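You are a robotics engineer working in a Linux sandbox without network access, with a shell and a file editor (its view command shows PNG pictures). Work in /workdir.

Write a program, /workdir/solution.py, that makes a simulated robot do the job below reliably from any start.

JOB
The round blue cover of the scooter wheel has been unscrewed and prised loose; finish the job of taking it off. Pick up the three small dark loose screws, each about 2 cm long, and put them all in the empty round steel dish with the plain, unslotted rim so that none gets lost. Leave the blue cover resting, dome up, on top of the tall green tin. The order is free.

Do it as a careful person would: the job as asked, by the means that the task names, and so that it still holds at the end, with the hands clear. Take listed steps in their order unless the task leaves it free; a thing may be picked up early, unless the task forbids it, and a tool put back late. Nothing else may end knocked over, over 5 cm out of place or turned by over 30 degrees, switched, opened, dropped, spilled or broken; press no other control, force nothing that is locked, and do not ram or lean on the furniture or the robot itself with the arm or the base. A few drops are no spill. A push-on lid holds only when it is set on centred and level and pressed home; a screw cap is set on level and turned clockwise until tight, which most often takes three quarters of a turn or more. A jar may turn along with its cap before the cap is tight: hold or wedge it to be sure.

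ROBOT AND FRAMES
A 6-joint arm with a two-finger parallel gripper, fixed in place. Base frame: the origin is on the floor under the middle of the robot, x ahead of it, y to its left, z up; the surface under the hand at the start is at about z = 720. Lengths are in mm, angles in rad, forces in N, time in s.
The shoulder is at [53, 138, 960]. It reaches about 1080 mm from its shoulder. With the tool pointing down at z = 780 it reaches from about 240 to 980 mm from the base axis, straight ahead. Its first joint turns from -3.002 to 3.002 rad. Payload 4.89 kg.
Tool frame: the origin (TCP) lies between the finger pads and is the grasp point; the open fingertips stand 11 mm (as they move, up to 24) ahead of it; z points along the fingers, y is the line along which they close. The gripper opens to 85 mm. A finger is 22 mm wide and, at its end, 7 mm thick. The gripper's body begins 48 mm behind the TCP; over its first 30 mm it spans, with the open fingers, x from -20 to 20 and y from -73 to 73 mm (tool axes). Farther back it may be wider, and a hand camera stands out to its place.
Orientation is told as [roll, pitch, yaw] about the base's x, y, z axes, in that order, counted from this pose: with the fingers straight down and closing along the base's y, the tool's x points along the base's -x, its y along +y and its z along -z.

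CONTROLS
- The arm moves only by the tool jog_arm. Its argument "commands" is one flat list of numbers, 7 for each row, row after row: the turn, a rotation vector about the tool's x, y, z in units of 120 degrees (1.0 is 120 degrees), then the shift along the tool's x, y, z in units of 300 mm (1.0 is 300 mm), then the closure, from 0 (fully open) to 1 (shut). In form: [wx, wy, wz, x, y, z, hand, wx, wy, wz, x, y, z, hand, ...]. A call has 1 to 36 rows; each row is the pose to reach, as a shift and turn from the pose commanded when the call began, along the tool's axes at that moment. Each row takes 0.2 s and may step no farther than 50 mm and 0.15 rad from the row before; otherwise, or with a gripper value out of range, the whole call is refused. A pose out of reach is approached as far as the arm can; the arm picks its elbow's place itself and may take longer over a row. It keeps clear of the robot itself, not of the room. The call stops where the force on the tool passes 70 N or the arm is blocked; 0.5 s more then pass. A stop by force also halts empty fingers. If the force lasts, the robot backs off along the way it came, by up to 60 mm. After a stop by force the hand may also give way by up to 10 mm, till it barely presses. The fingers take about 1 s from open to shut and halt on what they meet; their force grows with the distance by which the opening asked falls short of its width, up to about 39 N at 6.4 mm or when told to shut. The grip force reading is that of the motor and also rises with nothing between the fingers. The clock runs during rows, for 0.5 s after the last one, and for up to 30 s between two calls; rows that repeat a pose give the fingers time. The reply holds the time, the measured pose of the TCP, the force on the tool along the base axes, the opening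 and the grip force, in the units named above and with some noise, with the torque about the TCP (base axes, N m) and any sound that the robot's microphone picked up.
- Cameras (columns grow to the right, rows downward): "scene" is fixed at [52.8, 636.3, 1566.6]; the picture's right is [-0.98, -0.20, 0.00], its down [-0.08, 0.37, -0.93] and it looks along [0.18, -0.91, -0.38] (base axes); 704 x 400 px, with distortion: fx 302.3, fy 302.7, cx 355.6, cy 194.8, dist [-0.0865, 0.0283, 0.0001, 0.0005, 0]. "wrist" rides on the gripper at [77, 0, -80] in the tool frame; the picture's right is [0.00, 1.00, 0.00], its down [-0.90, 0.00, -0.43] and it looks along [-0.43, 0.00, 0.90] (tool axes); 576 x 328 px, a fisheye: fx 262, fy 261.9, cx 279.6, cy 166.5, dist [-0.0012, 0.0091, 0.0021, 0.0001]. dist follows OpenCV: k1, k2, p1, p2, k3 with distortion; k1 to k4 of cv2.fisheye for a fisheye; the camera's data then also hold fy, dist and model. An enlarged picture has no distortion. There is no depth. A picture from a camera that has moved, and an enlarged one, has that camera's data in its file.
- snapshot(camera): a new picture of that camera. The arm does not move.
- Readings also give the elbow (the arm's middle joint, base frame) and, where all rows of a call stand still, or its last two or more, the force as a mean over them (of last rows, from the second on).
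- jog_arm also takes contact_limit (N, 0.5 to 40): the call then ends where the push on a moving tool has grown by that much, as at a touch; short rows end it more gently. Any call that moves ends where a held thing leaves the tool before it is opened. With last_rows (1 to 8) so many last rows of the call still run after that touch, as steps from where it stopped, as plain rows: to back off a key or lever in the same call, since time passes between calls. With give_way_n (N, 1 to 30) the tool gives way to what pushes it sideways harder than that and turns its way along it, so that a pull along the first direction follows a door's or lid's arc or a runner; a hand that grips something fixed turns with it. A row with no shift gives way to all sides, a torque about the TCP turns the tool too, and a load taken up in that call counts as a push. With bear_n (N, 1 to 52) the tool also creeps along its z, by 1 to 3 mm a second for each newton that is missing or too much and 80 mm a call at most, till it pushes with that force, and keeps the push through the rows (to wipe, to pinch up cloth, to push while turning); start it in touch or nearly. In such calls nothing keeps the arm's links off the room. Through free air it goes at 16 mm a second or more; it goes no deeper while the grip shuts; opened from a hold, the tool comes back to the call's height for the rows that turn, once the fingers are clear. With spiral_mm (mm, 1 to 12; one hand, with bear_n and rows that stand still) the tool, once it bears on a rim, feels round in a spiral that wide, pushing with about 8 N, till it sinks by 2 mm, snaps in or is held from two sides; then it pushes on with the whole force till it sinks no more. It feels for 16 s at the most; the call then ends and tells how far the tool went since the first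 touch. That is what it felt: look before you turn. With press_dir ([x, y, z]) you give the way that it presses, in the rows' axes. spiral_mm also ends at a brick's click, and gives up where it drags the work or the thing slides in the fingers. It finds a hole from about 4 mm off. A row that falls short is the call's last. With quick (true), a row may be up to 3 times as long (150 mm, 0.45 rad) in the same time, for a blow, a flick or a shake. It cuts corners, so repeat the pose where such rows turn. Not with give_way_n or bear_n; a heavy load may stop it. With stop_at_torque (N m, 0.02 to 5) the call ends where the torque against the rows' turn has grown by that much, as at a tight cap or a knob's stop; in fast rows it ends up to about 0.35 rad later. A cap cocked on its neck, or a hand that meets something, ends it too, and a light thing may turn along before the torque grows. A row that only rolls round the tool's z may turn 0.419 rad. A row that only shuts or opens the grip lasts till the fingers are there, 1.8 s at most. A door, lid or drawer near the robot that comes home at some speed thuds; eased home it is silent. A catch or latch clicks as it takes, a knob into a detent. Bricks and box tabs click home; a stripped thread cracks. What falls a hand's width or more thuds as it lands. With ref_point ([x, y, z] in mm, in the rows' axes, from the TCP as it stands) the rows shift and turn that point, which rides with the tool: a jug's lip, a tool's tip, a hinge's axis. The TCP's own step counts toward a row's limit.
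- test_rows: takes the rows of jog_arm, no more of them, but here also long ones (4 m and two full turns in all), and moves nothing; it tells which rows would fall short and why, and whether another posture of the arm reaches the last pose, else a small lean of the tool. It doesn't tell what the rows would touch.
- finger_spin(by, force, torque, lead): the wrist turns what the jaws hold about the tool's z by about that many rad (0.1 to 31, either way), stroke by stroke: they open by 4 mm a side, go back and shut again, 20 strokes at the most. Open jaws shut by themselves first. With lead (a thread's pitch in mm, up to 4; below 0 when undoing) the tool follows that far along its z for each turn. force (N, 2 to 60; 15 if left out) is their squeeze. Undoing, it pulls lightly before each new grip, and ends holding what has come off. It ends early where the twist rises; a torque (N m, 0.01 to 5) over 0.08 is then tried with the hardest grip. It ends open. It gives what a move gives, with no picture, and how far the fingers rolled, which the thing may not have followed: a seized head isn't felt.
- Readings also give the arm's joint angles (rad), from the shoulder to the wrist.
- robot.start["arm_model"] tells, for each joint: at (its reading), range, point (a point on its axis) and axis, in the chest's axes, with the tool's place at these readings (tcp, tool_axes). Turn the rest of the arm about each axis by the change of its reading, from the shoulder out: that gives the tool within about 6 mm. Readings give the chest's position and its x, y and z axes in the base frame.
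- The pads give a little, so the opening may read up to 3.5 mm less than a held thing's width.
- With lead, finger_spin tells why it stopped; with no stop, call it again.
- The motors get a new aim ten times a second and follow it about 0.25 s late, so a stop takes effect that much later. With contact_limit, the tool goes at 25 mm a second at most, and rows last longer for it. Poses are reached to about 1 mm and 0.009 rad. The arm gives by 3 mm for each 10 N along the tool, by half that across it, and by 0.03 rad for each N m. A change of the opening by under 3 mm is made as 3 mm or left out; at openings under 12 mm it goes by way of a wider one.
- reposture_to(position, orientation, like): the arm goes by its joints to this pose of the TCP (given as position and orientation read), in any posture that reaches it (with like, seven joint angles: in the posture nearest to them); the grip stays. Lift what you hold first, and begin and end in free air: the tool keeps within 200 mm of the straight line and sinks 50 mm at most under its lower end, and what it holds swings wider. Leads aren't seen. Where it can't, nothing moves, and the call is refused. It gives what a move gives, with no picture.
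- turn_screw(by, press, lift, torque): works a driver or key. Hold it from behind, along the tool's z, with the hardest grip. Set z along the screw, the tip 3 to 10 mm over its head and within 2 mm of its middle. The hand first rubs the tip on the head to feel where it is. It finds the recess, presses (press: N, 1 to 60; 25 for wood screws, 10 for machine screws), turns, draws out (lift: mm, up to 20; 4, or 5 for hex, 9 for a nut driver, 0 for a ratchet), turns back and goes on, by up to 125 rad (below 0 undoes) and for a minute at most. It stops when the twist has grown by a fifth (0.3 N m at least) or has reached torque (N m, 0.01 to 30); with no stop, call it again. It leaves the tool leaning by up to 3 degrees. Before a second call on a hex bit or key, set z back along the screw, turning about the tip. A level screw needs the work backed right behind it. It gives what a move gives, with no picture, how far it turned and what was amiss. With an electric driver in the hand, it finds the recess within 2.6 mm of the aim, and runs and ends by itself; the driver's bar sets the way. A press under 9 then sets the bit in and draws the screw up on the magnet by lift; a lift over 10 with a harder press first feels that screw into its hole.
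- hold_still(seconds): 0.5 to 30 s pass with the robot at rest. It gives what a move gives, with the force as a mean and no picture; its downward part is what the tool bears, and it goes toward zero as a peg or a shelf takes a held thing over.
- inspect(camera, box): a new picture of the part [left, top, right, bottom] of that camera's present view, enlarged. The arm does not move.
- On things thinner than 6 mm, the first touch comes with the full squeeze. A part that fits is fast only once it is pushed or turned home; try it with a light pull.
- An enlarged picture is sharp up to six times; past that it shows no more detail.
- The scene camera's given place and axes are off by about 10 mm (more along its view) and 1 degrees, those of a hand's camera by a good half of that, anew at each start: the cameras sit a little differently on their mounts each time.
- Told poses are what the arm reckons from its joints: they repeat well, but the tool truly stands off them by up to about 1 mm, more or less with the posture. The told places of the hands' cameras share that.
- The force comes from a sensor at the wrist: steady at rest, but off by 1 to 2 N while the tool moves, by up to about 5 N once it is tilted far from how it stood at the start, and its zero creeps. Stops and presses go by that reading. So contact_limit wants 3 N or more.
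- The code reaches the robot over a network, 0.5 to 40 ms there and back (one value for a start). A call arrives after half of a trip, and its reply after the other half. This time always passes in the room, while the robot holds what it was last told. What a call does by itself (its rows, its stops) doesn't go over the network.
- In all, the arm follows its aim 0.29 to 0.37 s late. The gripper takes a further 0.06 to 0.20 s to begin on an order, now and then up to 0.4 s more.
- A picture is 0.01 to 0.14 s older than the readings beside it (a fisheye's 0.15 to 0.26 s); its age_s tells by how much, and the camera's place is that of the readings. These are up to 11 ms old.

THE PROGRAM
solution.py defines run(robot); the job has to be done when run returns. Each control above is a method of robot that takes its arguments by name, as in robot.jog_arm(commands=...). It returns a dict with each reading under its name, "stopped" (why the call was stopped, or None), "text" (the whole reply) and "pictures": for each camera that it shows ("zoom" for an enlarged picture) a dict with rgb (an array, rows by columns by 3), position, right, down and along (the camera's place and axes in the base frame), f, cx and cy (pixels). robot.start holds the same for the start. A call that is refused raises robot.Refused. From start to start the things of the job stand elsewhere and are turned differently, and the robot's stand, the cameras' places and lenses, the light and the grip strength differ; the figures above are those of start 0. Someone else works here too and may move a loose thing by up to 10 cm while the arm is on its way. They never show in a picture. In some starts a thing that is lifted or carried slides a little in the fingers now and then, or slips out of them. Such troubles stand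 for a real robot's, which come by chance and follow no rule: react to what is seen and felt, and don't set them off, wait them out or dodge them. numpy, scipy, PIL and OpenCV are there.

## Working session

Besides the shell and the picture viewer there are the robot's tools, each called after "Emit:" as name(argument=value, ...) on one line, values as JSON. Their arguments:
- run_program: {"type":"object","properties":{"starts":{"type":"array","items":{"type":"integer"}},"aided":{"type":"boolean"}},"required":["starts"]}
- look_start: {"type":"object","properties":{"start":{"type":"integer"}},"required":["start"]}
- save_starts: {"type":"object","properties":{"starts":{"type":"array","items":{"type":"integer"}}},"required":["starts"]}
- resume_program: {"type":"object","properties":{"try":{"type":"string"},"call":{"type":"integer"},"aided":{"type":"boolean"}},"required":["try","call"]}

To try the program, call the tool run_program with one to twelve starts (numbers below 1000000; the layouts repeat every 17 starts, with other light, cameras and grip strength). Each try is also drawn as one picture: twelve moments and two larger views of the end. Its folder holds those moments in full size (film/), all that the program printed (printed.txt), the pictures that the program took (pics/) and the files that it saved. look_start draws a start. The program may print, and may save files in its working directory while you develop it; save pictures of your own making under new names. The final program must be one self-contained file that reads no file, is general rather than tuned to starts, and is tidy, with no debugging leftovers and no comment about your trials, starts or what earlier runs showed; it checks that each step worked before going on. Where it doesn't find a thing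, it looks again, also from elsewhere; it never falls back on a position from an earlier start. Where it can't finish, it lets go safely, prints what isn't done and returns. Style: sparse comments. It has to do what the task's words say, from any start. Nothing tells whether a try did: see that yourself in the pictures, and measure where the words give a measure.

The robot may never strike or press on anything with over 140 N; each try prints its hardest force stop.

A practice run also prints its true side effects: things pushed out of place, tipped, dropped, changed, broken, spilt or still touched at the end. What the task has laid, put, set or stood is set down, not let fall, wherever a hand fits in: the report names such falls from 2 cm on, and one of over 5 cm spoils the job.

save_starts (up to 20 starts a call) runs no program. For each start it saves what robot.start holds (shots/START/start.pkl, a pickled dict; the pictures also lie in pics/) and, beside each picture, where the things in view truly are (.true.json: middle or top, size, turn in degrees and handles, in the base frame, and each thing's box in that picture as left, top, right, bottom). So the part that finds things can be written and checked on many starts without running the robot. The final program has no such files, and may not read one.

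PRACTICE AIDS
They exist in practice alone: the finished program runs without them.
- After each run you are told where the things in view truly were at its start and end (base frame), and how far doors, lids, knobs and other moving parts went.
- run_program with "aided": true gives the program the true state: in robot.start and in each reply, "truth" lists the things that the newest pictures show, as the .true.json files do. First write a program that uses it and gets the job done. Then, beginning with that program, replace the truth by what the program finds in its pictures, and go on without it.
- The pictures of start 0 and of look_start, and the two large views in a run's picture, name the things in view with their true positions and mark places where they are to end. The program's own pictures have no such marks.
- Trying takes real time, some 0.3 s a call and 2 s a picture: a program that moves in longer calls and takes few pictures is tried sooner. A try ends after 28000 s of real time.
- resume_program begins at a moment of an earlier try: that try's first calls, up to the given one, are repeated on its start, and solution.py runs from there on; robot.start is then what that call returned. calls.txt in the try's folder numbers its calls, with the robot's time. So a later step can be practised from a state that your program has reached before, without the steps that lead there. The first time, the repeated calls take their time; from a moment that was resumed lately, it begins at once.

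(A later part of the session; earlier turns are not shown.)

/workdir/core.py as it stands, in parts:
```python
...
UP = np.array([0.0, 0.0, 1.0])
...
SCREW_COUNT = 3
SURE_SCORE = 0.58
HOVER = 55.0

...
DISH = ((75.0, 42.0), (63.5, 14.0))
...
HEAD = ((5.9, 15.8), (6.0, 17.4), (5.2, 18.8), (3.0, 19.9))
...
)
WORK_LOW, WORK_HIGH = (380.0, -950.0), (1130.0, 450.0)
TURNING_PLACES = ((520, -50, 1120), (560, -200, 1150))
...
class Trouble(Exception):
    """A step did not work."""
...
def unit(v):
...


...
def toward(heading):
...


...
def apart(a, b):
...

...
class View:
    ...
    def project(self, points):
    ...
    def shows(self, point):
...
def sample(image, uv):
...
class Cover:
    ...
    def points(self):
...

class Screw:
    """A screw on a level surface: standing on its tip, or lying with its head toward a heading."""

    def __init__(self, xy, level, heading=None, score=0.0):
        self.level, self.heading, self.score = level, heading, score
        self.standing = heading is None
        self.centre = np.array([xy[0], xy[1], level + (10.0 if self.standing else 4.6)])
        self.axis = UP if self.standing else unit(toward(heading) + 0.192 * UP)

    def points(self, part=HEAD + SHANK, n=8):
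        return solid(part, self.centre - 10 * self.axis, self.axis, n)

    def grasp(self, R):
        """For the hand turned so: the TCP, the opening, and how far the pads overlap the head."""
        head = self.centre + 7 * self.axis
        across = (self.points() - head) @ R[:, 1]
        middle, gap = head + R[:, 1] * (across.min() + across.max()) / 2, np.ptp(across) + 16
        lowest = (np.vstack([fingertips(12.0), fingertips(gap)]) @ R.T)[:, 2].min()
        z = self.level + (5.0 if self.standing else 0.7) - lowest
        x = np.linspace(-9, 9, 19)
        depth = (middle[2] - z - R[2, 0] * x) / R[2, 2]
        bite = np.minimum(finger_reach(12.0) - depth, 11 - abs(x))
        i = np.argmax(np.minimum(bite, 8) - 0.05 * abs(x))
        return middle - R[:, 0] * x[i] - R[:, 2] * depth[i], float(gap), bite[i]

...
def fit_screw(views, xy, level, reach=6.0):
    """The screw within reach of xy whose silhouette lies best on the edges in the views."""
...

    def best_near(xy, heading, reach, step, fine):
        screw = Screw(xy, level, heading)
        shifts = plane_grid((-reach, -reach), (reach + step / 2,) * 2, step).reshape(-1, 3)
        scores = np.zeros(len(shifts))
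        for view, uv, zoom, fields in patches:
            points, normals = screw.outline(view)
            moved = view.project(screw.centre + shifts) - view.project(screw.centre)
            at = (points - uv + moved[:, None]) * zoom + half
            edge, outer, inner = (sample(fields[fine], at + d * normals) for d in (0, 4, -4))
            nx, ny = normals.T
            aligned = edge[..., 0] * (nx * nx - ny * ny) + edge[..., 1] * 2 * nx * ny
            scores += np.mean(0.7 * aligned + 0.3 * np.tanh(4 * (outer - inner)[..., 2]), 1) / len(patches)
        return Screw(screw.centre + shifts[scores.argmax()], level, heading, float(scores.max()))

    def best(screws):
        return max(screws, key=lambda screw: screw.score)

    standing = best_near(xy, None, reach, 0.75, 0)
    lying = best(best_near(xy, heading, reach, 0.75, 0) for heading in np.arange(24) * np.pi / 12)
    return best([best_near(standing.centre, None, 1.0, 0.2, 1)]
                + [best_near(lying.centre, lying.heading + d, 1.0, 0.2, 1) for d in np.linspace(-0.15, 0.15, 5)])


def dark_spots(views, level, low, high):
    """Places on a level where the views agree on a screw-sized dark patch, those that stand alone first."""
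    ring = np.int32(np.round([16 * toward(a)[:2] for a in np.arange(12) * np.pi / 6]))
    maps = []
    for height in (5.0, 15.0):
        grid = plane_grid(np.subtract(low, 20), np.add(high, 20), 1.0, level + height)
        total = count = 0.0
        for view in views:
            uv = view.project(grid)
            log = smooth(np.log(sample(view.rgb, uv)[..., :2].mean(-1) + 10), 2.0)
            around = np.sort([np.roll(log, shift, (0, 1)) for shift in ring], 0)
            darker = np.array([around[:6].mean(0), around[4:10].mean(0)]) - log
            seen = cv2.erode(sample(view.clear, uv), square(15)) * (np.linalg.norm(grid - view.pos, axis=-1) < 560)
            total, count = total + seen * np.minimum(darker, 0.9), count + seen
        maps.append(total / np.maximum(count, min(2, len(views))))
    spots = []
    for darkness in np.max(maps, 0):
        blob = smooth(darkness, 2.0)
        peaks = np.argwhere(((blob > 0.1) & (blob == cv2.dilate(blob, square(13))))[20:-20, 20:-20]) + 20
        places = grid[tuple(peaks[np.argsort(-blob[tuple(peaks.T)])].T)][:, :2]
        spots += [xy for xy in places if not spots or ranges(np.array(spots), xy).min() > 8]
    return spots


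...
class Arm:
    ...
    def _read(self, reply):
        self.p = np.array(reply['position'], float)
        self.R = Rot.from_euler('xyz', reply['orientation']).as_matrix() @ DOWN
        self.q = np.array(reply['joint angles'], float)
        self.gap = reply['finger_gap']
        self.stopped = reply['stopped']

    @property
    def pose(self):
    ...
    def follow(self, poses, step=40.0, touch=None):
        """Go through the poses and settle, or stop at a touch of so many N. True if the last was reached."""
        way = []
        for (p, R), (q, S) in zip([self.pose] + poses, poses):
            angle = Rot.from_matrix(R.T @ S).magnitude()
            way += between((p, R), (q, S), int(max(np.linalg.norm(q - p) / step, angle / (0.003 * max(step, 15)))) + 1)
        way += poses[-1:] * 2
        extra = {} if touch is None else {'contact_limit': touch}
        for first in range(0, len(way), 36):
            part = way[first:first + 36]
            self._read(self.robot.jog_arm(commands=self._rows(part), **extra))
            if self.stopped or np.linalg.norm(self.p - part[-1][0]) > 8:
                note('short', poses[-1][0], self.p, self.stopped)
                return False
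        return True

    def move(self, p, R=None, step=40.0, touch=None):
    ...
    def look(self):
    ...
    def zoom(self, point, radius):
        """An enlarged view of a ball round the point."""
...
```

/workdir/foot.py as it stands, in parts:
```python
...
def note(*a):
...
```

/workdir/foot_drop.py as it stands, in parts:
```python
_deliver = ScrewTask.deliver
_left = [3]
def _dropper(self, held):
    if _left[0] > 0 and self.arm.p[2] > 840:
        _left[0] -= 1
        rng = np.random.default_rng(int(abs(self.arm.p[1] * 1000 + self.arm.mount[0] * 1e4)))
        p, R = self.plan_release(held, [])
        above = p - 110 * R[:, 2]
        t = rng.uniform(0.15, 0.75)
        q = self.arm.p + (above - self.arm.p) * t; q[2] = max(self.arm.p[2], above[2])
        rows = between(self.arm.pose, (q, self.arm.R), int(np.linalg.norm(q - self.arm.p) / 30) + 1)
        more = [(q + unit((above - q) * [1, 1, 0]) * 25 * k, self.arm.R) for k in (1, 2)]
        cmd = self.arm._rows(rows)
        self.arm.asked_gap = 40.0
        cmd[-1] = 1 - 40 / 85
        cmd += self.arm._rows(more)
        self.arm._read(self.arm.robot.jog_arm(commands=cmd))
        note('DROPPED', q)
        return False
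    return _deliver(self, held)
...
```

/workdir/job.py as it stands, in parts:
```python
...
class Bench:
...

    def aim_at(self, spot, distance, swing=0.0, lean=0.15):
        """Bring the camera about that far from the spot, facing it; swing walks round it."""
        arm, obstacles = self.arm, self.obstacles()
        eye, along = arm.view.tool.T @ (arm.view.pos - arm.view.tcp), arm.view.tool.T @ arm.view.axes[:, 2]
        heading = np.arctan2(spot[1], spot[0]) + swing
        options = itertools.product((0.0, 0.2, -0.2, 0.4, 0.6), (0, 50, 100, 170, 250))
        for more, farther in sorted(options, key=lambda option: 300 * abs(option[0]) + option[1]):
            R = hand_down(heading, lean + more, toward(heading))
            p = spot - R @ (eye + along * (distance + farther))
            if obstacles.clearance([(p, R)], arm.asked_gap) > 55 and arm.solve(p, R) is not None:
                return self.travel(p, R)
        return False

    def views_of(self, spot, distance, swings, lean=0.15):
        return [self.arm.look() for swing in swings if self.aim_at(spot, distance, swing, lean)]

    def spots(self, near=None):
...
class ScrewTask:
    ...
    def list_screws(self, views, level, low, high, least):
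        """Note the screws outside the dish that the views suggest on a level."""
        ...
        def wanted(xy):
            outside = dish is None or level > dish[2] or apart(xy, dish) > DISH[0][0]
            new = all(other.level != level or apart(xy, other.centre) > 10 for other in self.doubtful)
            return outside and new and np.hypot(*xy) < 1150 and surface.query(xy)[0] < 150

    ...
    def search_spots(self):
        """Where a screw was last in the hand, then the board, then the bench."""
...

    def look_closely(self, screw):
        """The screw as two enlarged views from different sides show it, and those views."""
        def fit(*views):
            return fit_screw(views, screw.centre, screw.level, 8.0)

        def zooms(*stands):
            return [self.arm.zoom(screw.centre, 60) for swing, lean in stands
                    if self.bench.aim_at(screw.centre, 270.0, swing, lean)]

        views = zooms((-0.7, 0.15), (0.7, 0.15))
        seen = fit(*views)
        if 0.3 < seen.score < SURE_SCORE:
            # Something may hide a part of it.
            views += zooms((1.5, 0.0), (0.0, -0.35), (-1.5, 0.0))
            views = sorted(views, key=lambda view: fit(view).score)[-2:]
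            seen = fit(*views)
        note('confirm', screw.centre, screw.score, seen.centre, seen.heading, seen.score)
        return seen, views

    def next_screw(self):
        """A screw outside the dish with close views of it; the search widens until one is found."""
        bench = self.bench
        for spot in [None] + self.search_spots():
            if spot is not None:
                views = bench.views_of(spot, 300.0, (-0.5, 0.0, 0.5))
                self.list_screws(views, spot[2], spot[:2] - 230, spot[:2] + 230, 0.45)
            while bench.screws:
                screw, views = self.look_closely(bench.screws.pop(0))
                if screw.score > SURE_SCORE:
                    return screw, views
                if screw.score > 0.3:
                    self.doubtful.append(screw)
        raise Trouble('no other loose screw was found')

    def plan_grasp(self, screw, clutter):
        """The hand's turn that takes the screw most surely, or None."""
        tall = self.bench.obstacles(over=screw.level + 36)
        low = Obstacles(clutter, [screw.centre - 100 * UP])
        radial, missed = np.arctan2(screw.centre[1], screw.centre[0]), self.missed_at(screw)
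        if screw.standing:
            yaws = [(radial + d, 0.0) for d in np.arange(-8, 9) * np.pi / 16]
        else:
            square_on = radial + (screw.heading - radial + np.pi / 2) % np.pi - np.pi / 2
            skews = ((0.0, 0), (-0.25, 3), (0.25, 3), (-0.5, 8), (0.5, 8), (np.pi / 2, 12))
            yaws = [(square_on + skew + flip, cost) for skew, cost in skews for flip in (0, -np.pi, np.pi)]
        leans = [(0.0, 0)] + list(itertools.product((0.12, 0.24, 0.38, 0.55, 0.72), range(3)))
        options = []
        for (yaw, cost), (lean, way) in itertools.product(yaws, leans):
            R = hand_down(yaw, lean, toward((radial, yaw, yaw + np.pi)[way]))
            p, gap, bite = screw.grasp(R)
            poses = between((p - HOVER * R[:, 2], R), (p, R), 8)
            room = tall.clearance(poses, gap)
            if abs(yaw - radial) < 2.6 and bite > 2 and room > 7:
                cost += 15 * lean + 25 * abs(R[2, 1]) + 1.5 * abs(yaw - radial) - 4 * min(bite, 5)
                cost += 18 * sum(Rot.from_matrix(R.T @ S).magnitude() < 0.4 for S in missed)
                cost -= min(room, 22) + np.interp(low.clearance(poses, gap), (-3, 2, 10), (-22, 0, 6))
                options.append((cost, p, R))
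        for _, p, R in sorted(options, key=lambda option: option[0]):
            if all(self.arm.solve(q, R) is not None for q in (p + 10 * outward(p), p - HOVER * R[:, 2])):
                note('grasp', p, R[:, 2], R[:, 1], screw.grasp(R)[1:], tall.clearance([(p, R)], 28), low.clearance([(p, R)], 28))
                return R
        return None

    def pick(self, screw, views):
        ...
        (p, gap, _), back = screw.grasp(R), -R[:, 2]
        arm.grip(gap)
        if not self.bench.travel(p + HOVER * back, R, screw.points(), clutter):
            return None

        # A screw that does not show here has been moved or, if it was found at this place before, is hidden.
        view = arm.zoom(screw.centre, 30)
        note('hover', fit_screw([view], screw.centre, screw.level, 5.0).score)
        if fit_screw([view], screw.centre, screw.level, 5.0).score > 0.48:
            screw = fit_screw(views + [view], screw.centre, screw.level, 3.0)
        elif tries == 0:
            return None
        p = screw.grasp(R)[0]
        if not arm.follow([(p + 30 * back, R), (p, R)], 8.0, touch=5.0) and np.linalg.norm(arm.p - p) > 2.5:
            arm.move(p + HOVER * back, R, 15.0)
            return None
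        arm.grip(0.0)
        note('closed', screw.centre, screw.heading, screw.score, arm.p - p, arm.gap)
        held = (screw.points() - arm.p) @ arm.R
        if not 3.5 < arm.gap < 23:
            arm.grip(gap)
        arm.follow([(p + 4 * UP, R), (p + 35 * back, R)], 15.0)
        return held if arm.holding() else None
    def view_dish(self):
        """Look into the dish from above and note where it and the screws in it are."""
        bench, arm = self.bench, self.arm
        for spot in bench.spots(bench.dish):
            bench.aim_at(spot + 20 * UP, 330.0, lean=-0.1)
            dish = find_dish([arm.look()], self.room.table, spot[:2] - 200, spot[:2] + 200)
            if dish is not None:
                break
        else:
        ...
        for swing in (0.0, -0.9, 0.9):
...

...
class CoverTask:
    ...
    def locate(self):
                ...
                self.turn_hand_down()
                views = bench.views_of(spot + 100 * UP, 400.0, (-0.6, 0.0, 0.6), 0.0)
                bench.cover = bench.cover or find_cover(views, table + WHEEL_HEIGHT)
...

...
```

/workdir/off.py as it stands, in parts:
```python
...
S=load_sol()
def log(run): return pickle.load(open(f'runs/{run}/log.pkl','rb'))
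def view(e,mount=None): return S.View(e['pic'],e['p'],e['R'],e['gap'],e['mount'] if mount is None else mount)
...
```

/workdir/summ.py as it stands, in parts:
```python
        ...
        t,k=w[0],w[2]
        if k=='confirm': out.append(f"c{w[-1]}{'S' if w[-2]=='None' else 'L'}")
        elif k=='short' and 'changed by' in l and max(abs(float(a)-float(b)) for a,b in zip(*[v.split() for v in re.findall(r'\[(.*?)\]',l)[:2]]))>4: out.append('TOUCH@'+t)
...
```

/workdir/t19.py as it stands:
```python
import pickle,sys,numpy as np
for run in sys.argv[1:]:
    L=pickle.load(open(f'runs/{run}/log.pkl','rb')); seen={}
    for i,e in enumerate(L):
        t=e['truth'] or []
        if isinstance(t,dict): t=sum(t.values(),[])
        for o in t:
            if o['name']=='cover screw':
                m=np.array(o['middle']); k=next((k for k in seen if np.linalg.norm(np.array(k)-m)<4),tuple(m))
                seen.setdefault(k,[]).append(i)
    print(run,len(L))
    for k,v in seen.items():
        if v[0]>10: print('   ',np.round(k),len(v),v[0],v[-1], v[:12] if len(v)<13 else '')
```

```bash
cd /workdir && sed -i "s/m=np.array(o\['middle'\])/m=np.array(o['centre']+[o['tilt']\/100])/; s/np.round(k),/np.round(k[:3]),'tilt',round(k[3]*100),/" t19.py && python3 t19.py 023_start{68,78,81,83,84,85,86} 022_start83
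```

```text
023_start68 135
    [782.  73. 730.] tilt 0 20 13 32 
    [982.  81. 855.] tilt 79 45 19 63 
    [753. -22. 725.] tilt 79 24 23 46 
    [677. -28. 790.] tilt 7 1 33 33 [33]
    [676. -28. 744.] tilt 0 101 34 134 
    [621. -29. 785.] tilt 79 1 47 47 [47]
    [621. -29. 739.] tilt 79 87 48 134 
    [866.  43. 725.] tilt 79 71 64 134 
023_start78 113
    [886.  82. 730.] tilt 180 84 13 106 
    [714. -44. 725.] tilt 79 15 20 38 
    [822.  49. 725.] tilt 79 22 27 49 
    [651. -21. 789.] tilt 121 1 39 39 [39]
    [656. -20. 739.] tilt 79 61 40 103 
    [613.   8. 788.] tilt 48 1 50 50 [50]
    [612.  11. 739.] tilt 79 48 51 100 
023_start81 102
    [804. 119. 725.] tilt 79 38 13 95 
    [872. 162. 860.] tilt 0 11 20 36 [20, 24, 25, 26, 27, 31, 32, 33, 34, 35, 36]
    [804. 141. 725.] tilt 79 35 27 86 
    [736. 114. 789.] tilt 2 1 37 37 [37]
    [736. 113. 744.] tilt 0 52 38 95 
023_start83 111
    [783. 115. 725.] tilt 79 31 13 44 
    [628. 102. 725.] tilt 79 33 20 99 
    [771. 213. 725.] tilt 79 10 27 36 [27, 28, 29, 30, 31, 32, 33, 34, 35, 36]
    [587. 119. 786.] tilt 72 1 37 37 [37]
    [586. 119. 739.] tilt 79 69 38 108 
    [530. 132. 784.] tilt 80 1 45 45 [45]
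    [529. 131. 739.] tilt 79 44 46 93 
023_start84 132
    [745.  -1. 725.] tilt 79 47 13 75 
    [799.  19. 725.] tilt 79 99 20 125 
    [885. 100. 855.] tilt 79 10 27 36 [27, 28, 29, 30, 31, 32, 33, 34, 35, 36]
    [677.  -2. 784.] tilt 79 1 37 37 [37]
    [677.  -1. 739.] tilt 79 82 38 122 
    [626.  14. 785.] tilt 72 1 76 76 [76]
    [625.  14. 739.] tilt 79 43 77 119 
023_start85 212
    [764.  48. 725.] tilt 79 126 13 138 
    [740. -26. 725.] tilt 79 160 20 199 
    [815.  -4. 725.] tilt 79 171 27 205 
    [679. -28. 785.] tilt 79 1 139 139 [139]
    [680. -29. 739.] tilt 79 60 140 199 
023_start86 127
    [772. 102. 725.] tilt 79 20 13 32 
    [946. 112. 855.] tilt 79 42 20 61 
    [712. 101. 725.] tilt 79 18 23 40 
    [600.  56. 788.] tilt 52 1 33 33 [33]
    [592.  68. 739.] tilt 79 93 34 126 
    [541.  51. 784.] tilt 80 1 41 41 [41]
    [541.  51. 739.] tilt 79 85 42 126 
    [855. 160. 730.] tilt 180 65 62 126 
022_start83 110
    [628. 111. 725.] tilt 79 27 13 97 
    [737. 111. 730.] tilt 0 17 20 36 
    [700. 224. 725.] tilt 79 17 27 44 
    [583. 118. 790.] tilt 4 1 37 37 [37]
    [583. 117. 744.] tilt 0 55 38 94 
    [542. 146. 785.] tilt 78 1 45 45 [45]
    [542. 147. 739.] tilt 79 44 46 94 
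```

```bash
cd /workdir && cat > t20.py <<'E'
from off import *
cases=[('023_start81',(804,119,725)),('023_start81',(804,141,725)),('023_start84',(799,19,725)),('023_start84',(745,-1,725)),('023_start85',(740,-26,725)),('023_start85',(815,-4,725)),('023_start78',(886,82,730)),('023_start83',(628,102,725))]
rows=[]
for run,p in cases:
    L=log(run); p=np.array(p,float); c=[]
    for i,e in enumerate(L):
        if e['pic'].get('model')=='fisheye' and any(o['name']=='cover screw' and np.linalg.norm(np.array(o['centre'])-p)<3 for o in e['truth'] or []):
            v=view(e); d=np.linalg.norm(v.pos-p)
            if v.shows(p): c.append((d,i,v))
    c=sorted(c,key=lambda t:t[0])[:14:2]; ims=[]
    for d,i,v in c:
        uv=v.project(p); yy,xx=np.mgrid[-80:80,-100:100]/3.5
        im=S.sample(v.rgb,np.dstack([xx,yy])+uv); cv2.putText(im,f'{run[-2:]} #{i} {d:.0f}',(3,14),0,0.45,(255,255,0),1); ims.append(im)
    ims+=[np.zeros((160,200,3),np.uint8)]*(7-len(ims)); rows.append(np.hstack(ims))
Image.fromarray(np.vstack(rows)).save('v/lost.png')
E
python3 t20.py; grep "screws 7" runs/023_start81/notes.txt | grep -v "screws 73" | cut -c1-220 | head -12;  grep "TOUCH\|grasp\|short" runs/023_start85/notes.txt | cut -c1-150 | sed -n 4,14p
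```

```text
 248.4 #50 screws 720.08 ()
 260.6 #53 screws 720.08 ()
 273.5 #56 screws 720.08 ()
 330.0 #71 screws 720.08 ()
 340.4 #74 screws 720.08 ()
 352.0 #77 screws 720.08 ()
 364.0 #80 screws 720.08 ()
 376.2 #83 screws 720.08 ()
 388.6 #86 screws 720.08 ()
 400.7 #89 screws 720.08 ()
 182.8 #35 grasp [814.2 -3.2 747.7] [0.371 -0.000 -0.929] [0.000 1.000 0.000] (36.60, 4.00) 10.15 10.95
 191.3 #36 short [814.2 -3.2 747.7] [813.3 -3.6 752.4] stopped in row 9: the force on the tool changed by as much as was asked; the commanded pose now
 252.5 #52 grasp [814.3 -3.5 747.7] [0.371 -0.000 -0.929] [0.000 1.000 0.000] (36.60, 4.00) 10.01 10.95
 261.0 #53 short [814.1 -3.5 747.7] [813.4 -3.5 752.7] stopped in row 9: the force on the tool changed by as much as was asked; the commanded pose now
 324.4 #69 grasp [814.5 -3.5 747.7] [0.371 -0.000 -0.929] [0.000 1.000 0.000] (36.60, 4.00) 9.86 10.95
 332.7 #70 short [814.3 -3.5 747.7] [813.0 -3.5 752.5] stopped in row 9: the force on the tool changed by as much as was asked; the commanded pose now
 374.3 #80 grasp [814.4 -3.3 747.7] [0.370 -0.028 -0.929] [0.075 0.997 -0.000] (36.60, 4.00) 9.73 9.50
 382.7 #81 short [814.7 -3.4 747.7] [813.6 -3.6 753.0] stopped in row 9: the force on the tool changed by as much as was asked; the commanded pose now
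 423.8 #91 grasp [814.2 -3.2 747.7] [0.371 0.000 -0.929] [-0.000 1.000 0.000] (36.60, 4.00) 10.10 10.95
 432.1 #92 short [814.0 -3.2 747.7] [814.1 -3.2 752.4] stopped in row 9: the force on the tool changed by as much as was asked; the commanded pose now
 482.3 #105 no grasp [815.1 -3.4 725.3] 5
```

View /workdir/v/lost.png

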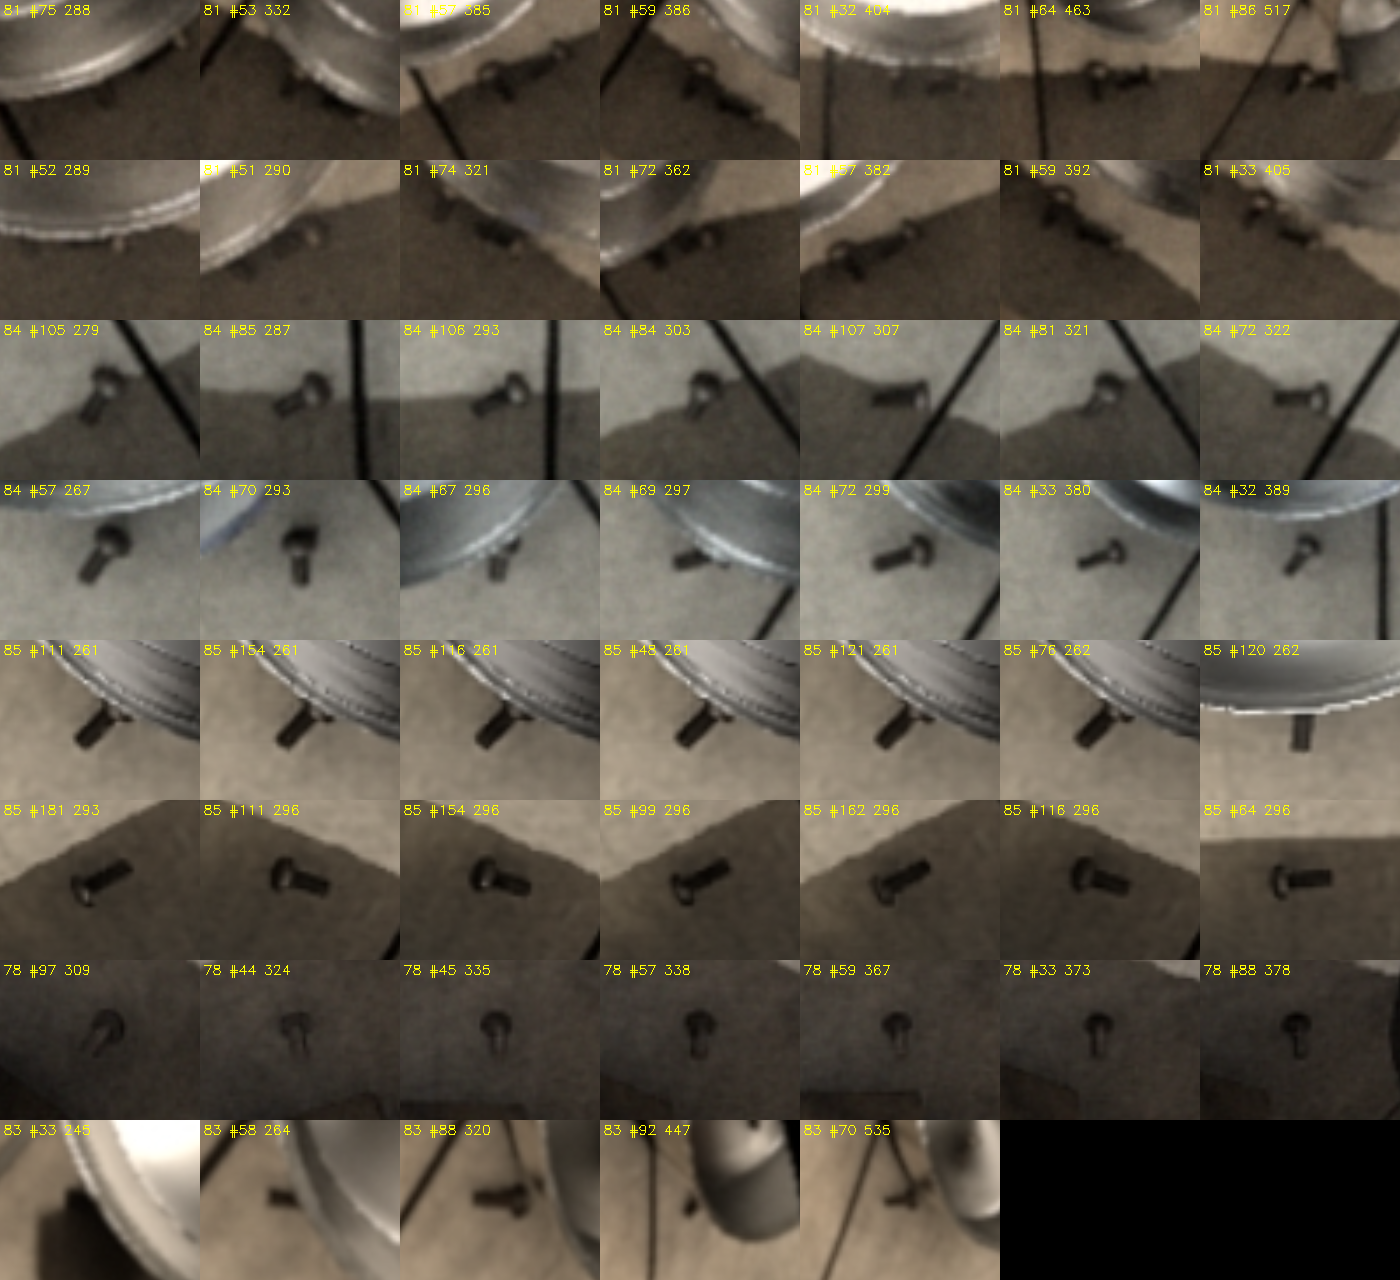

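```bash
cd /workdir && grep -n "^ *1[0-9][0-9]" runs/023_start85/calls.txt | awk '$0 ~ /19[01]\./' | cut -c1-300 | head; head -3 runs/023_start85/calls.txt | cut -c1-200; cat exp3.py | head -30; cat lib0.py | head -20; for r in 015 016 017 021; do python3 summ.py $r | grep SLIP; done | cut -c1-200
```

```text
1 1.2 s jog_arm
2 4.2 s jog_arm
3 4.3 s snapshot


def run(robot):
    a = Arm(robot); a.closure = 1.0
    def rep(tag):
        d = [x for x in a.r.get('truth', []) if 'wheel cover' in str(x)]
        if d:
            v = d[0]; c = np.array(v['centre']) - a.p
            s = (a.r['finger_gap'], round(float(np.hypot(*c[:2]))), v.get('tilt'), round(v['foot_top_z'][0] - a.p[2]))
            print(a.r['time'], s, end='; ')
    p0 = a.p.copy(); R = a.R.copy()
    a.move(p0 + [0, 0, 100], R, step=35); rep('lift')
    for k in range(40):
        a.move(p0 + [0, -35 * abs((k + 3) % 6 - 3) - 35, 100], R, step=40); rep(k)
import numpy as np, cv2, pickle
from scipy.spatial.transform import Rotation as Rot
DOWN = np.diag([-1.0, 1.0, -1.0])
def down(yaw=0.0, pitch=0.0, roll=0.0):
    return Rot.from_euler('z', yaw).as_matrix() @ Rot.from_euler('xy', [roll, pitch]).as_matrix() @ DOWN
def side(heading, dip=0.0, flip=1):
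    z = np.array([np.cos(heading)*np.cos(dip), np.sin(heading)*np.cos(dip), -np.sin(dip)])
    x = flip*np.array([np.sin(heading), -np.cos(heading), 0.0])
    return np.column_stack([x, np.cross(z, x), z])
class Arm:
    def __init__(s, robot):
        s.robot = robot; s.closure = 0.0; s.n = 0; s.take(robot.start); s.log=[]
    def take(s, r):
        s.r = r
        s.p = np.array(r['position'], float)
        s.R = Rot.from_euler('xyz', r['orientation']).as_matrix() @ DOWN
        return r
    def rows(s, p, R, step=40.0, turn=0.12):
        d = s.R.T @ (np.asarray(p, float) - s.p)
        w = Rot.from_matrix(s.R.T @ R).as_rotvec()
  14 c0.86S g11.6 SLIP@75.9[759.6 8.1 912.4] =0/0 c0.85S g11.2 SLIP@107.2[735.9 9.5 873.2] =1/1 c0.86S g11.6 =2/2 c0.73L g11.6 =3/3 | P4.4 h4.4 R[-0.5 -4.2 171.3]0.05
  29 c0.87S g11.7 SLIP@81.6[768.0 64.8 781.8] NOSET =1/1 c0.89S g11.7 =2/2 c0.83S g11.7 =3/3 | P4.5 h4.5 R[3.7 -2.2 170.9]0.06
  43 c0.89S g11.6 =1/1 c0.85S g11.6 TOUCH@126.9 =2/2 c0.87S g11.6 SLIP@160.3[685.3 -79.5 873.2] =3/3 | P4.8 h4.8 R[0.1 0.1 170.7]0.01
  50 c0.89S g11.7 SLIP@66.5[677.9 -1.6 873.3] =1/1 c0.91S g11.7 =2/2 c0.87S g11.7 =3/3 | P4.3 h4.3 R[-0.3 1.7 172.2]0.00
  56 c0.87S g11.5 SLIP@66.8[813.8 2.8 807.9] NOSET =1/1 c0.89S g11.5 =2/2 c0.80S g11.5 SLIP@133.0[760.9 19.1 915.2] =2/2 c0.45L c0.36L | P4.5 h4.5 TOUCH@328.6 R[3.8 -3.9 171.8]0.07
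  57 c0.80S g11.6 =1/1 c0.85S g11.2 =2/2 c0.87S g0.0 c0.63L g11.6 SLIP@176.6[526.6 18.1 948.0] =3/3 | P4.4 h4.4 TOUCH@214.1 R[1.6 -3.1 172.7]0.05
  62 c0.91S g11.5 =1/1 c0.90S g11.5 =2/2 c0.89S g11.5 SLIP@135.7[712.0 30.7 872.7] =3/3 | P4.5 h4.5 TOUCH@172.9 R[4.4 -7.0 173.1]0.07
  65 c0.90S g11.3 =1/1 c0.89S g11.5 =2/2 c0.91S g11.5 SLIP@131.2[710.8 -12.4 913.8] =3/3 | P4.3 h4.3 TOUCH@169.5 R[3.2 -4.8 171.1]0.06
```

```bash
cd /workdir && python3 - <<'E'
s=open('core.py').read()
old=s[s.index('class Screw:'):s.index("    def points(self, part=HEAD")]
new='''class Screw:
    """A screw on a level surface, by its axis from tip to head: standing on either end, or lying."""

    def __init__(self, xy, level, axis, score=0.0):
        self.level, self.axis, self.score = level, axis, score
        self.standing = abs(axis[2]) > 0.9
        self.centre = np.array([xy[0], xy[1], level + (10.0 if self.standing else 4.6)])
        self.heading = np.arctan2(axis[1], axis[0])

'''
s=s.replace(old,new)
s=s.replace('''        """For the hand turned so: the TCP, the opening, and how far the pads overlap the head."""
        head = self.centre + 7 * self.axis
        across = (self.points() - head) @ R[:, 1]
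        middle, gap = head + R''','''        """For the hand turned so: the TCP, the opening, and how far the pads overlap the screw's higher end."""
        end = self.centre + 7 * np.sign(self.axis[2]) * self.axis
        across = (self.points() - end) @ R[:, 1]
        middle, gap = end + R''')
s=s.replace('''    def best_near(xy, heading, reach, step, fine):
        screw = Screw(xy, level, heading)''','''    def best_near(xy, axis, reach, step, fine):
        screw = Screw(xy, level, axis)''')
s=s.replace("level, heading, float(scores.max()))","level, axis, float(scores.max()))")
old=s[s.index("    standing = best_near(xy, None"):s.index("def dark_spots")]
new='''    def lying(heading):
        return unit(toward(heading) + 0.192 * UP)

    rough = best(best_near(xy, lying(heading), reach, 0.75, 0) for heading in np.arange(24) * np.pi / 12)
    starts = [(rough.centre, lying(rough.heading + d)) for d in np.linspace(-0.15, 0.15, 5)]
    starts += [(best_near(xy, axis, reach, 0.75, 0).centre, axis) for axis in (UP, -UP)]
    return best(best_near(centre, axis, 1.0, 0.2, 1) for centre, axis in starts)


'''
s=s.replace(old,new)
s=s.replace("note('short', poses[-1][0], self.p, self.stopped)","note('short', poses[-1][0], self.p, self.stopped[:75] if self.stopped else None, self.force)")
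s=s.replace("        self.stopped = reply['stopped']\n","        self.stopped = reply['stopped']\n        self.force = np.array(reply['ft_force'])  # note(\n")
s=s.replace("WORK_LOW, WORK_HIGH =","""# Stands for close views: the swing round the place and the hand's lean.
FRONT_STANDS = ((-0.7, 0.15), (0.7, 0.15))
TOP_STANDS = ((1.4, 0.0), (0.0, -0.35), (-1.4, 0.0))
WORK_LOW, WORK_HIGH =""")
open('core.py','w').write(s)

s=open('job.py').read()
s=s.replace('''    def views_of(self, spot, distance, swings, lean=0.15):
        return [self.arm.look() for swing in swings if self.aim_at(spot, distance, swing, lean)]
''','''    def views_of(self, spot, distance, stands):
        return [self.arm.look() for stand in stands if self.aim_at(spot, distance, *stand)]
''')
s=s.replace("def aim_at(self, spot, distance, swing=0.0, lean=0.15):","def aim_at(self, spot, distance, swing, lean):")
s=s.replace("bench.aim_at(spot + 20 * UP, 330.0, lean=-0.1)","bench.aim_at(spot + 20 * UP, 330.0, 0.0, -0.1)")
s=s.replace("bench.views_of(spot + 100 * UP, 400.0, (-0.6, 0.0, 0.6), 0.0)","bench.views_of(spot + 100 * UP, 400.0, ((-0.6, 0.0), (0.0, 0.0), (0.6, 0.0)))")
old=s[s.index("    def look_closely("):s.index("    def plan_grasp(")]
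new='''    def look_closely(self, screw):
        """The screw as two enlarged views from different sides show it, and those views."""
        def fit(*views):
            return fit_screw(views, screw.centre, screw.level, 8.0)

        # On the bench, the dish may hide it from the front.
        views = []
        for stands in (FRONT_STANDS, TOP_STANDS) if screw.level == self.room.board else (TOP_STANDS, FRONT_STANDS):
            views += [self.arm.zoom(screw.centre, 60) for stand in stands
                      if self.bench.aim_at(screw.centre, 270.0, *stand)]
            views = sorted(views, key=lambda view: fit(view).score)[-2:] if len(views) > 2 else views
            seen = fit(*views)
            if not 0.3 < seen.score < SURE_SCORE:
                break
        note('confirm', screw.centre, screw.score, seen.centre, 'LSI'[round(seen.axis[2])], seen.score)
        return seen, views

    def next_screw(self):
        """A screw outside the dish with close views of it; the search widens until one is found."""
        bench = self.bench
        for spot in [None] + self.search_spots():
            if spot is not None:
                on_board = spot[2] == self.room.board
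                views = bench.views_of(spot, 300.0, FRONT_STANDS + ((0.0, 0.15),) if on_board else TOP_STANDS)
                self.list_screws(views, spot[2], spot[:2] - 230, spot[:2] + 230, 0.45 if on_board else 0.36)
            while bench.screws:
                screw, views = self.look_closely(bench.screws.pop(0))
                if screw.score > SURE_SCORE:
                    return screw, views
                if screw.score > 0.3:
                    self.doubtful.append(screw)
        raise Trouble('no other loose screw was found')

'''
s=s.replace(old,new)
s=s.replace("apart(xy, dish) > DISH[0][0]\n","apart(xy, dish) > DISH[1][0] + 5\n")
s=s.replace("np.linalg.norm(arm.p - p) > 2.5:\n            arm.move(p + HOVER","np.linalg.norm(arm.p - p) > 2.5 + 2 * tries:\n            arm.move(p + HOVER")
open('job.py','w').write(s)
E
sed -i "s/{'S' if w\[-2\]=='None' else 'L'}/{w[-2] if w[-2] in 'LSI' else 'S' if w[-2]=='None' else 'L'}/" summ.py
cat > t21.py <<'E'
from off import *
import time
cases=[('023_start81',(804,119,725),(51,52,53)),('023_start84',(799,19,725),(105,106,107)),('023_start84',(799,19,725),(84,85,86)),('023_start85',(815,-4,725),(63,64,65)),('023_start78',(886,82,730),(96,97,98)),('023_start78',(886,82,730),(57,58,59)),('023_start86',(855,160,730),(67,68,69))]
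for run,p,idx in cases:
    L=log(run); V=[view(L[i]) for i in idx]; p=np.array(p,float)
    t=time.time(); s=S.fit_screw(V,p,720.); t=time.time()-t
    sp=S.dark_spots(V,720.,p[:2]-200,p[:2]+200); sp=[q for q in sp if q[0]<900]
    d=[S.apart(q,p) for q in sp]
    print(run,p,[v.pic.get('model') for v in V],s.centre.round(),s.axis.round(1),round(s.score,2),'rank',int(np.argmin(d)),len(d),round(min(d)),f'{t:.2f}s')
E
python3 t21.py
```

```text
023_start81 [804. 119. 725.] ['fisheye', 'fisheye', 'fisheye'] [807. 125. 725.] [ 0.3 -0.9  0.2] 0.22 rank 11 68 5 0.28s
023_start84 [799.  19. 725.] ['fisheye', 'fisheye', 'fisheye'] [799.  19. 725.] [-0.6  0.8  0.2] 0.6 rank 7 83 4 0.26s
023_start84 [799.  19. 725.] ['fisheye', 'fisheye', 'fisheye'] [799.  19. 725.] [-0.6  0.7  0.2] 0.61 rank 20 91 5 0.26s
023_start85 [815.  -4. 725.] ['fisheye', 'fisheye', 'fisheye'] [815.  -4. 725.] [-0.  -1.   0.2] 0.79 rank 0 81 1 0.23s
023_start78 [886.  82. 730.] ['fisheye', 'fisheye', 'fisheye'] [885.  81. 730.] [-0. -0. -1.] 0.48 rank 8 50 4 0.17s
023_start78 [886.  82. 730.] ['fisheye', 'fisheye', 'fisheye'] [885.  81. 730.] [-0. -0. -1.] 0.59 rank 0 59 5 0.16s
023_start86 [855. 160. 730.] [None, None, 'fisheye'] [848. 153. 725.] [ 1.  -0.1  0.2] 0.0 rank 46 68 60 0.00s
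```

```bash
cd /workdir && for s in 68 78 81 83 84 85 86 87; do echo == $s; grep "confirm" runs/023_start$s/notes.txt | awk '$NF<0.66' | cut -c8-110 | sort -k3,4 -u | head -8; done; grep "screws 719" runs/023_start84/notes.txt | cut -c1-200 | head -20
```

```text
== 68
#104 confirm [453.8 10.3 724.9] 0.46 [450.8 13.2 724.9] 3.22 0.22
#78 confirm [865.7 43.6 724.9] 0.46 [865.7 43.7 724.9] 5.31 0.63
#96 confirm [907.2 -316.6 854.8] 0.52 [905.8 -316.0 854.8] 1.65 0.52
#73 confirm [962.5 -143.0 854.8] 0.50 [960.3 -143.2 854.8] 4.00 0.47
#99 confirm [987.5 -166.8 854.8] 0.45 [988.3 -165.0 854.8] 1.65 0.54
#70 confirm [989.8 -61.1 854.8] 0.54 [987.6 -57.9 854.8] 0.86 0.36
== 78
#77 confirm [1040.8 -110.0 853.7] 0.47 [1036.6 -109.4 853.7] 0.79 0.35
#79 confirm [1091.6 -350.5 853.7] 0.46 [1091.1 -354.7 853.7] 4.71 0.28
#65 confirm [888.4 82.6 723.7] 0.47 [889.5 78.9 723.7] 2.62 0.52
== 81
#47 confirm [1011.4 -85.7 854.6] 0.45 [1006.6 -87.7 854.6] 3.85 0.36
#68 confirm [907.6 -266.7 854.6] 0.49 [905.8 -266.4 854.6] 1.65 0.51
#62 confirm [962.7 -94.8 854.6] 0.47 [961.5 -92.7 854.6] 4.04 0.46
#44 confirm [990.2 -12.1 854.6] 0.51 [987.0 -8.5 854.6] 0.94 0.37
== 83
#90 confirm [627.9 102.6 724.7] 0.60 [627.6 106.9 724.7] 1.46 0.25
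#110 confirm [640.7 -592.2 724.7] 0.45 [649.1 -600.6 724.7] 2.88 0.24
#73 confirm [907.3 -266.7 854.7] 0.52 [906.1 -266.1 854.7] 1.65 0.51
#67 confirm [963.7 -93.7 854.7] 0.49 [960.4 -93.0 854.7] 3.93 0.47
#64 confirm [990.0 -11.1 854.7] 0.53 [986.8 -8.4 854.7] 0.86 0.35
== 84
#53 confirm [1010.5 -134.7 854.6] 0.49 [1004.2 -143.3 854.6] 4.34 0.34
#55 confirm [1035.3 -127.7 854.6] 0.47 [1036.7 -119.7 854.6] 1.23 0.28
#60 confirm [743.7 -0.9 724.6] 0.78 [744.3 -0.9 724.6] 2.54 0.64
#74 confirm [743.9 -0.8 724.6] 0.78 [744.4 -0.9 724.6] 2.54 0.60
#66 confirm [798.5 18.9 724.6] 0.60 [798.8 18.8 724.6] 2.28 0.57
#98 confirm [905.7 -317.2 854.6] 0.52 [904.4 -316.8 854.6] 1.65 0.51
#47 confirm [963.7 -143.2 854.6] 0.49 [959.2 -144.1 854.6] 4.00 0.47
#44 confirm [989.0 -63.7 854.6] 0.54 [985.8 -59.2 854.6] 0.86 0.36
== 85
#151 confirm [1008.7 -135.5 855.2] 0.46 [1005.2 -142.9 855.2] 4.38 0.43
#193 confirm [435.2 -110.3 725.3] 0.47 [436.4 -103.0 725.3] 4.53 0.18
#177 confirm [454.4 10.0 725.3] 0.47 [449.2 15.8 725.3] 2.95 0.19
#145 confirm [454.8 9.8 725.3] 0.49 [462.8 14.4 725.3] 3.22 0.19
#50 confirm [740.0 -25.1 725.3] 0.51 [741.0 -30.3 725.3] 1.12 0.24
#156 confirm [740.2 -24.9 725.3] 0.51 [742.6 -30.9 725.3] 1.31 0.24
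#78 confirm [740.2 -25.1 725.3] 0.51 [742.8 -31.1 725.3] 1.31 0.24
#113 confirm [740.2 -25.3 725.3] 0.54 [742.2 -30.7 725.3] 1.31 0.25
== 86
#81 confirm [481.3 19.3 724.7] 0.52 [484.8 26.8 724.7] 5.05 0.21
#47 confirm [481.7 18.5 724.7] 0.50 [484.8 26.1 724.7] 5.05 0.20
#52 confirm [481.7 19.1 724.7] 0.53 [484.9 25.7 724.7] 5.05 0.21
#76 confirm [857.0 162.2 724.7] 0.46 [857.5 165.0 724.7] 4.00 0.42
#90 confirm [963.7 -138.6 854.9] 0.49 [961.2 -140.0 854.9] 4.38 0.36
#93 confirm [986.3 -166.4 854.9] 0.45 [987.1 -164.1 854.9] 1.65 0.45
#68 confirm [988.9 -60.6 854.9] 0.52 [986.1 -57.0 854.9] 0.86 0.38
== 87
#65 confirm [740.3 49.0 729.4] 0.75 [740.4 48.9 729.4] None 0.65
#76 confirm [817.5 -131.2 724.0] 0.56 [816.4 -130.5 724.0] 5.50 0.63
#55 confirm [825.6 -97.8 724.0] 0.66 [825.6 -98.3 724.0] 1.76 0.63
#39 confirm [991.2 -63.1 854.1] 0.56 [986.2 -60.0 854.1] 0.86 0.37
 288.4 #58 screws 719.95 (([743.7 -0.9], 0.78), ([798.5 18.9], 0.60))
 334.1 #69 screws 719.95 ()
 346.4 #72 screws 719.95 (([743.9 -0.8], 0.78))
 413.7 #83 screws 719.95 ()
 424.4 #86 screws 719.95 ()
 436.5 #89 screws 719.95 ()
 483.7 #101 screws 719.95 ()
 496.5 #104 screws 719.95 ()
 508.4 #107 screws 719.95 ()
 521.2 #110 screws 719.95 ()
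 533.4 #113 screws 719.95 ()
 546.8 #116 screws 719.95 ()
 559.8 #119 screws 719.95 ()
 571.6 #122 screws 719.95 ()
 582.5 #125 screws 719.95 ()
 594.9 #128 screws 719.95 ()
 606.5 #131 screws 719.95 ()
```

```bash
cd /workdir && python3 - <<'E'
s=open('job.py').read()
s=s.replace('''                if screw.score > SURE_SCORE:
                    return screw, views
''','''                fallen = screw.level == self.room.table and any(apart(screw.centre, p) < 150 for p in self.leads)
                if screw.score > (LIKELY_SCORE if fallen else SURE_SCORE):
                    return screw, views
''')
s=s.replace("5.0).score > 0.48:","5.0).score > LIKELY_SCORE:")
open('job.py','w').write(s)
s=open('core.py').read()
s=s.replace("SURE_SCORE = 0.58\n","SURE_SCORE, LIKELY_SCORE = 0.58, 0.47\n")
open('core.py','w').write(s)
s=open('foot_drop.py').read()
s=s.replace("_left = [3]","_left = [2]").replace("t = rng.uniform(0.15, 0.75)","t = rng.uniform(0.25, 0.7)")
open('foot_drop.py','w').write(s)
E
cat core.py job.py foot.py foot_drop.py > solution.py && python3 -c "import solution"; cat t15.py | head -30
```

```text
from off import *
import glob,re,time
from multiprocessing import Pool
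def f(run):
    L=log(run); N=open(f'runs/{run}/notes.txt').read().split('\n'); out=[]
    table=float(re.search(r'\] (7\d\d\.\d+)',N[0]).group(1))
    for l in N:
        w=l.split()
        if len(w)>3 and w[2]=='dish': d=np.array([float(x) for x in re.findall(r'-?\d+\.\d+',l.split('[')[1])[:2]])
        if len(w)>3 and w[2]=='screws' and 730<float(w[3])<740:
            v=view(L[int(w[1][1:])]); t=time.time()
            sc=S.find_screws([v],table+14,d-75,d+75,lambda xy:S.apart(xy,d)<75,0.4,9.0)
            old=len(re.findall(r'\], (0\.\d+)\)',l))
            out.append(f"{old}:"+','.join(f'{s.score:.2f}'[1:]+(f'@{S.apart(s.centre,d):.0f}' if s.score<0.62 else '') for s in sc if S.apart(s.centre,d)<63.5))
    return run[4:]+' '+'  '.join(out)
if __name__=='__main__':
    runs=[os.path.basename(d) for d in sorted(glob.glob(sys.argv[1]))]
    for l in Pool(2).map(f,runs): print(l)
```

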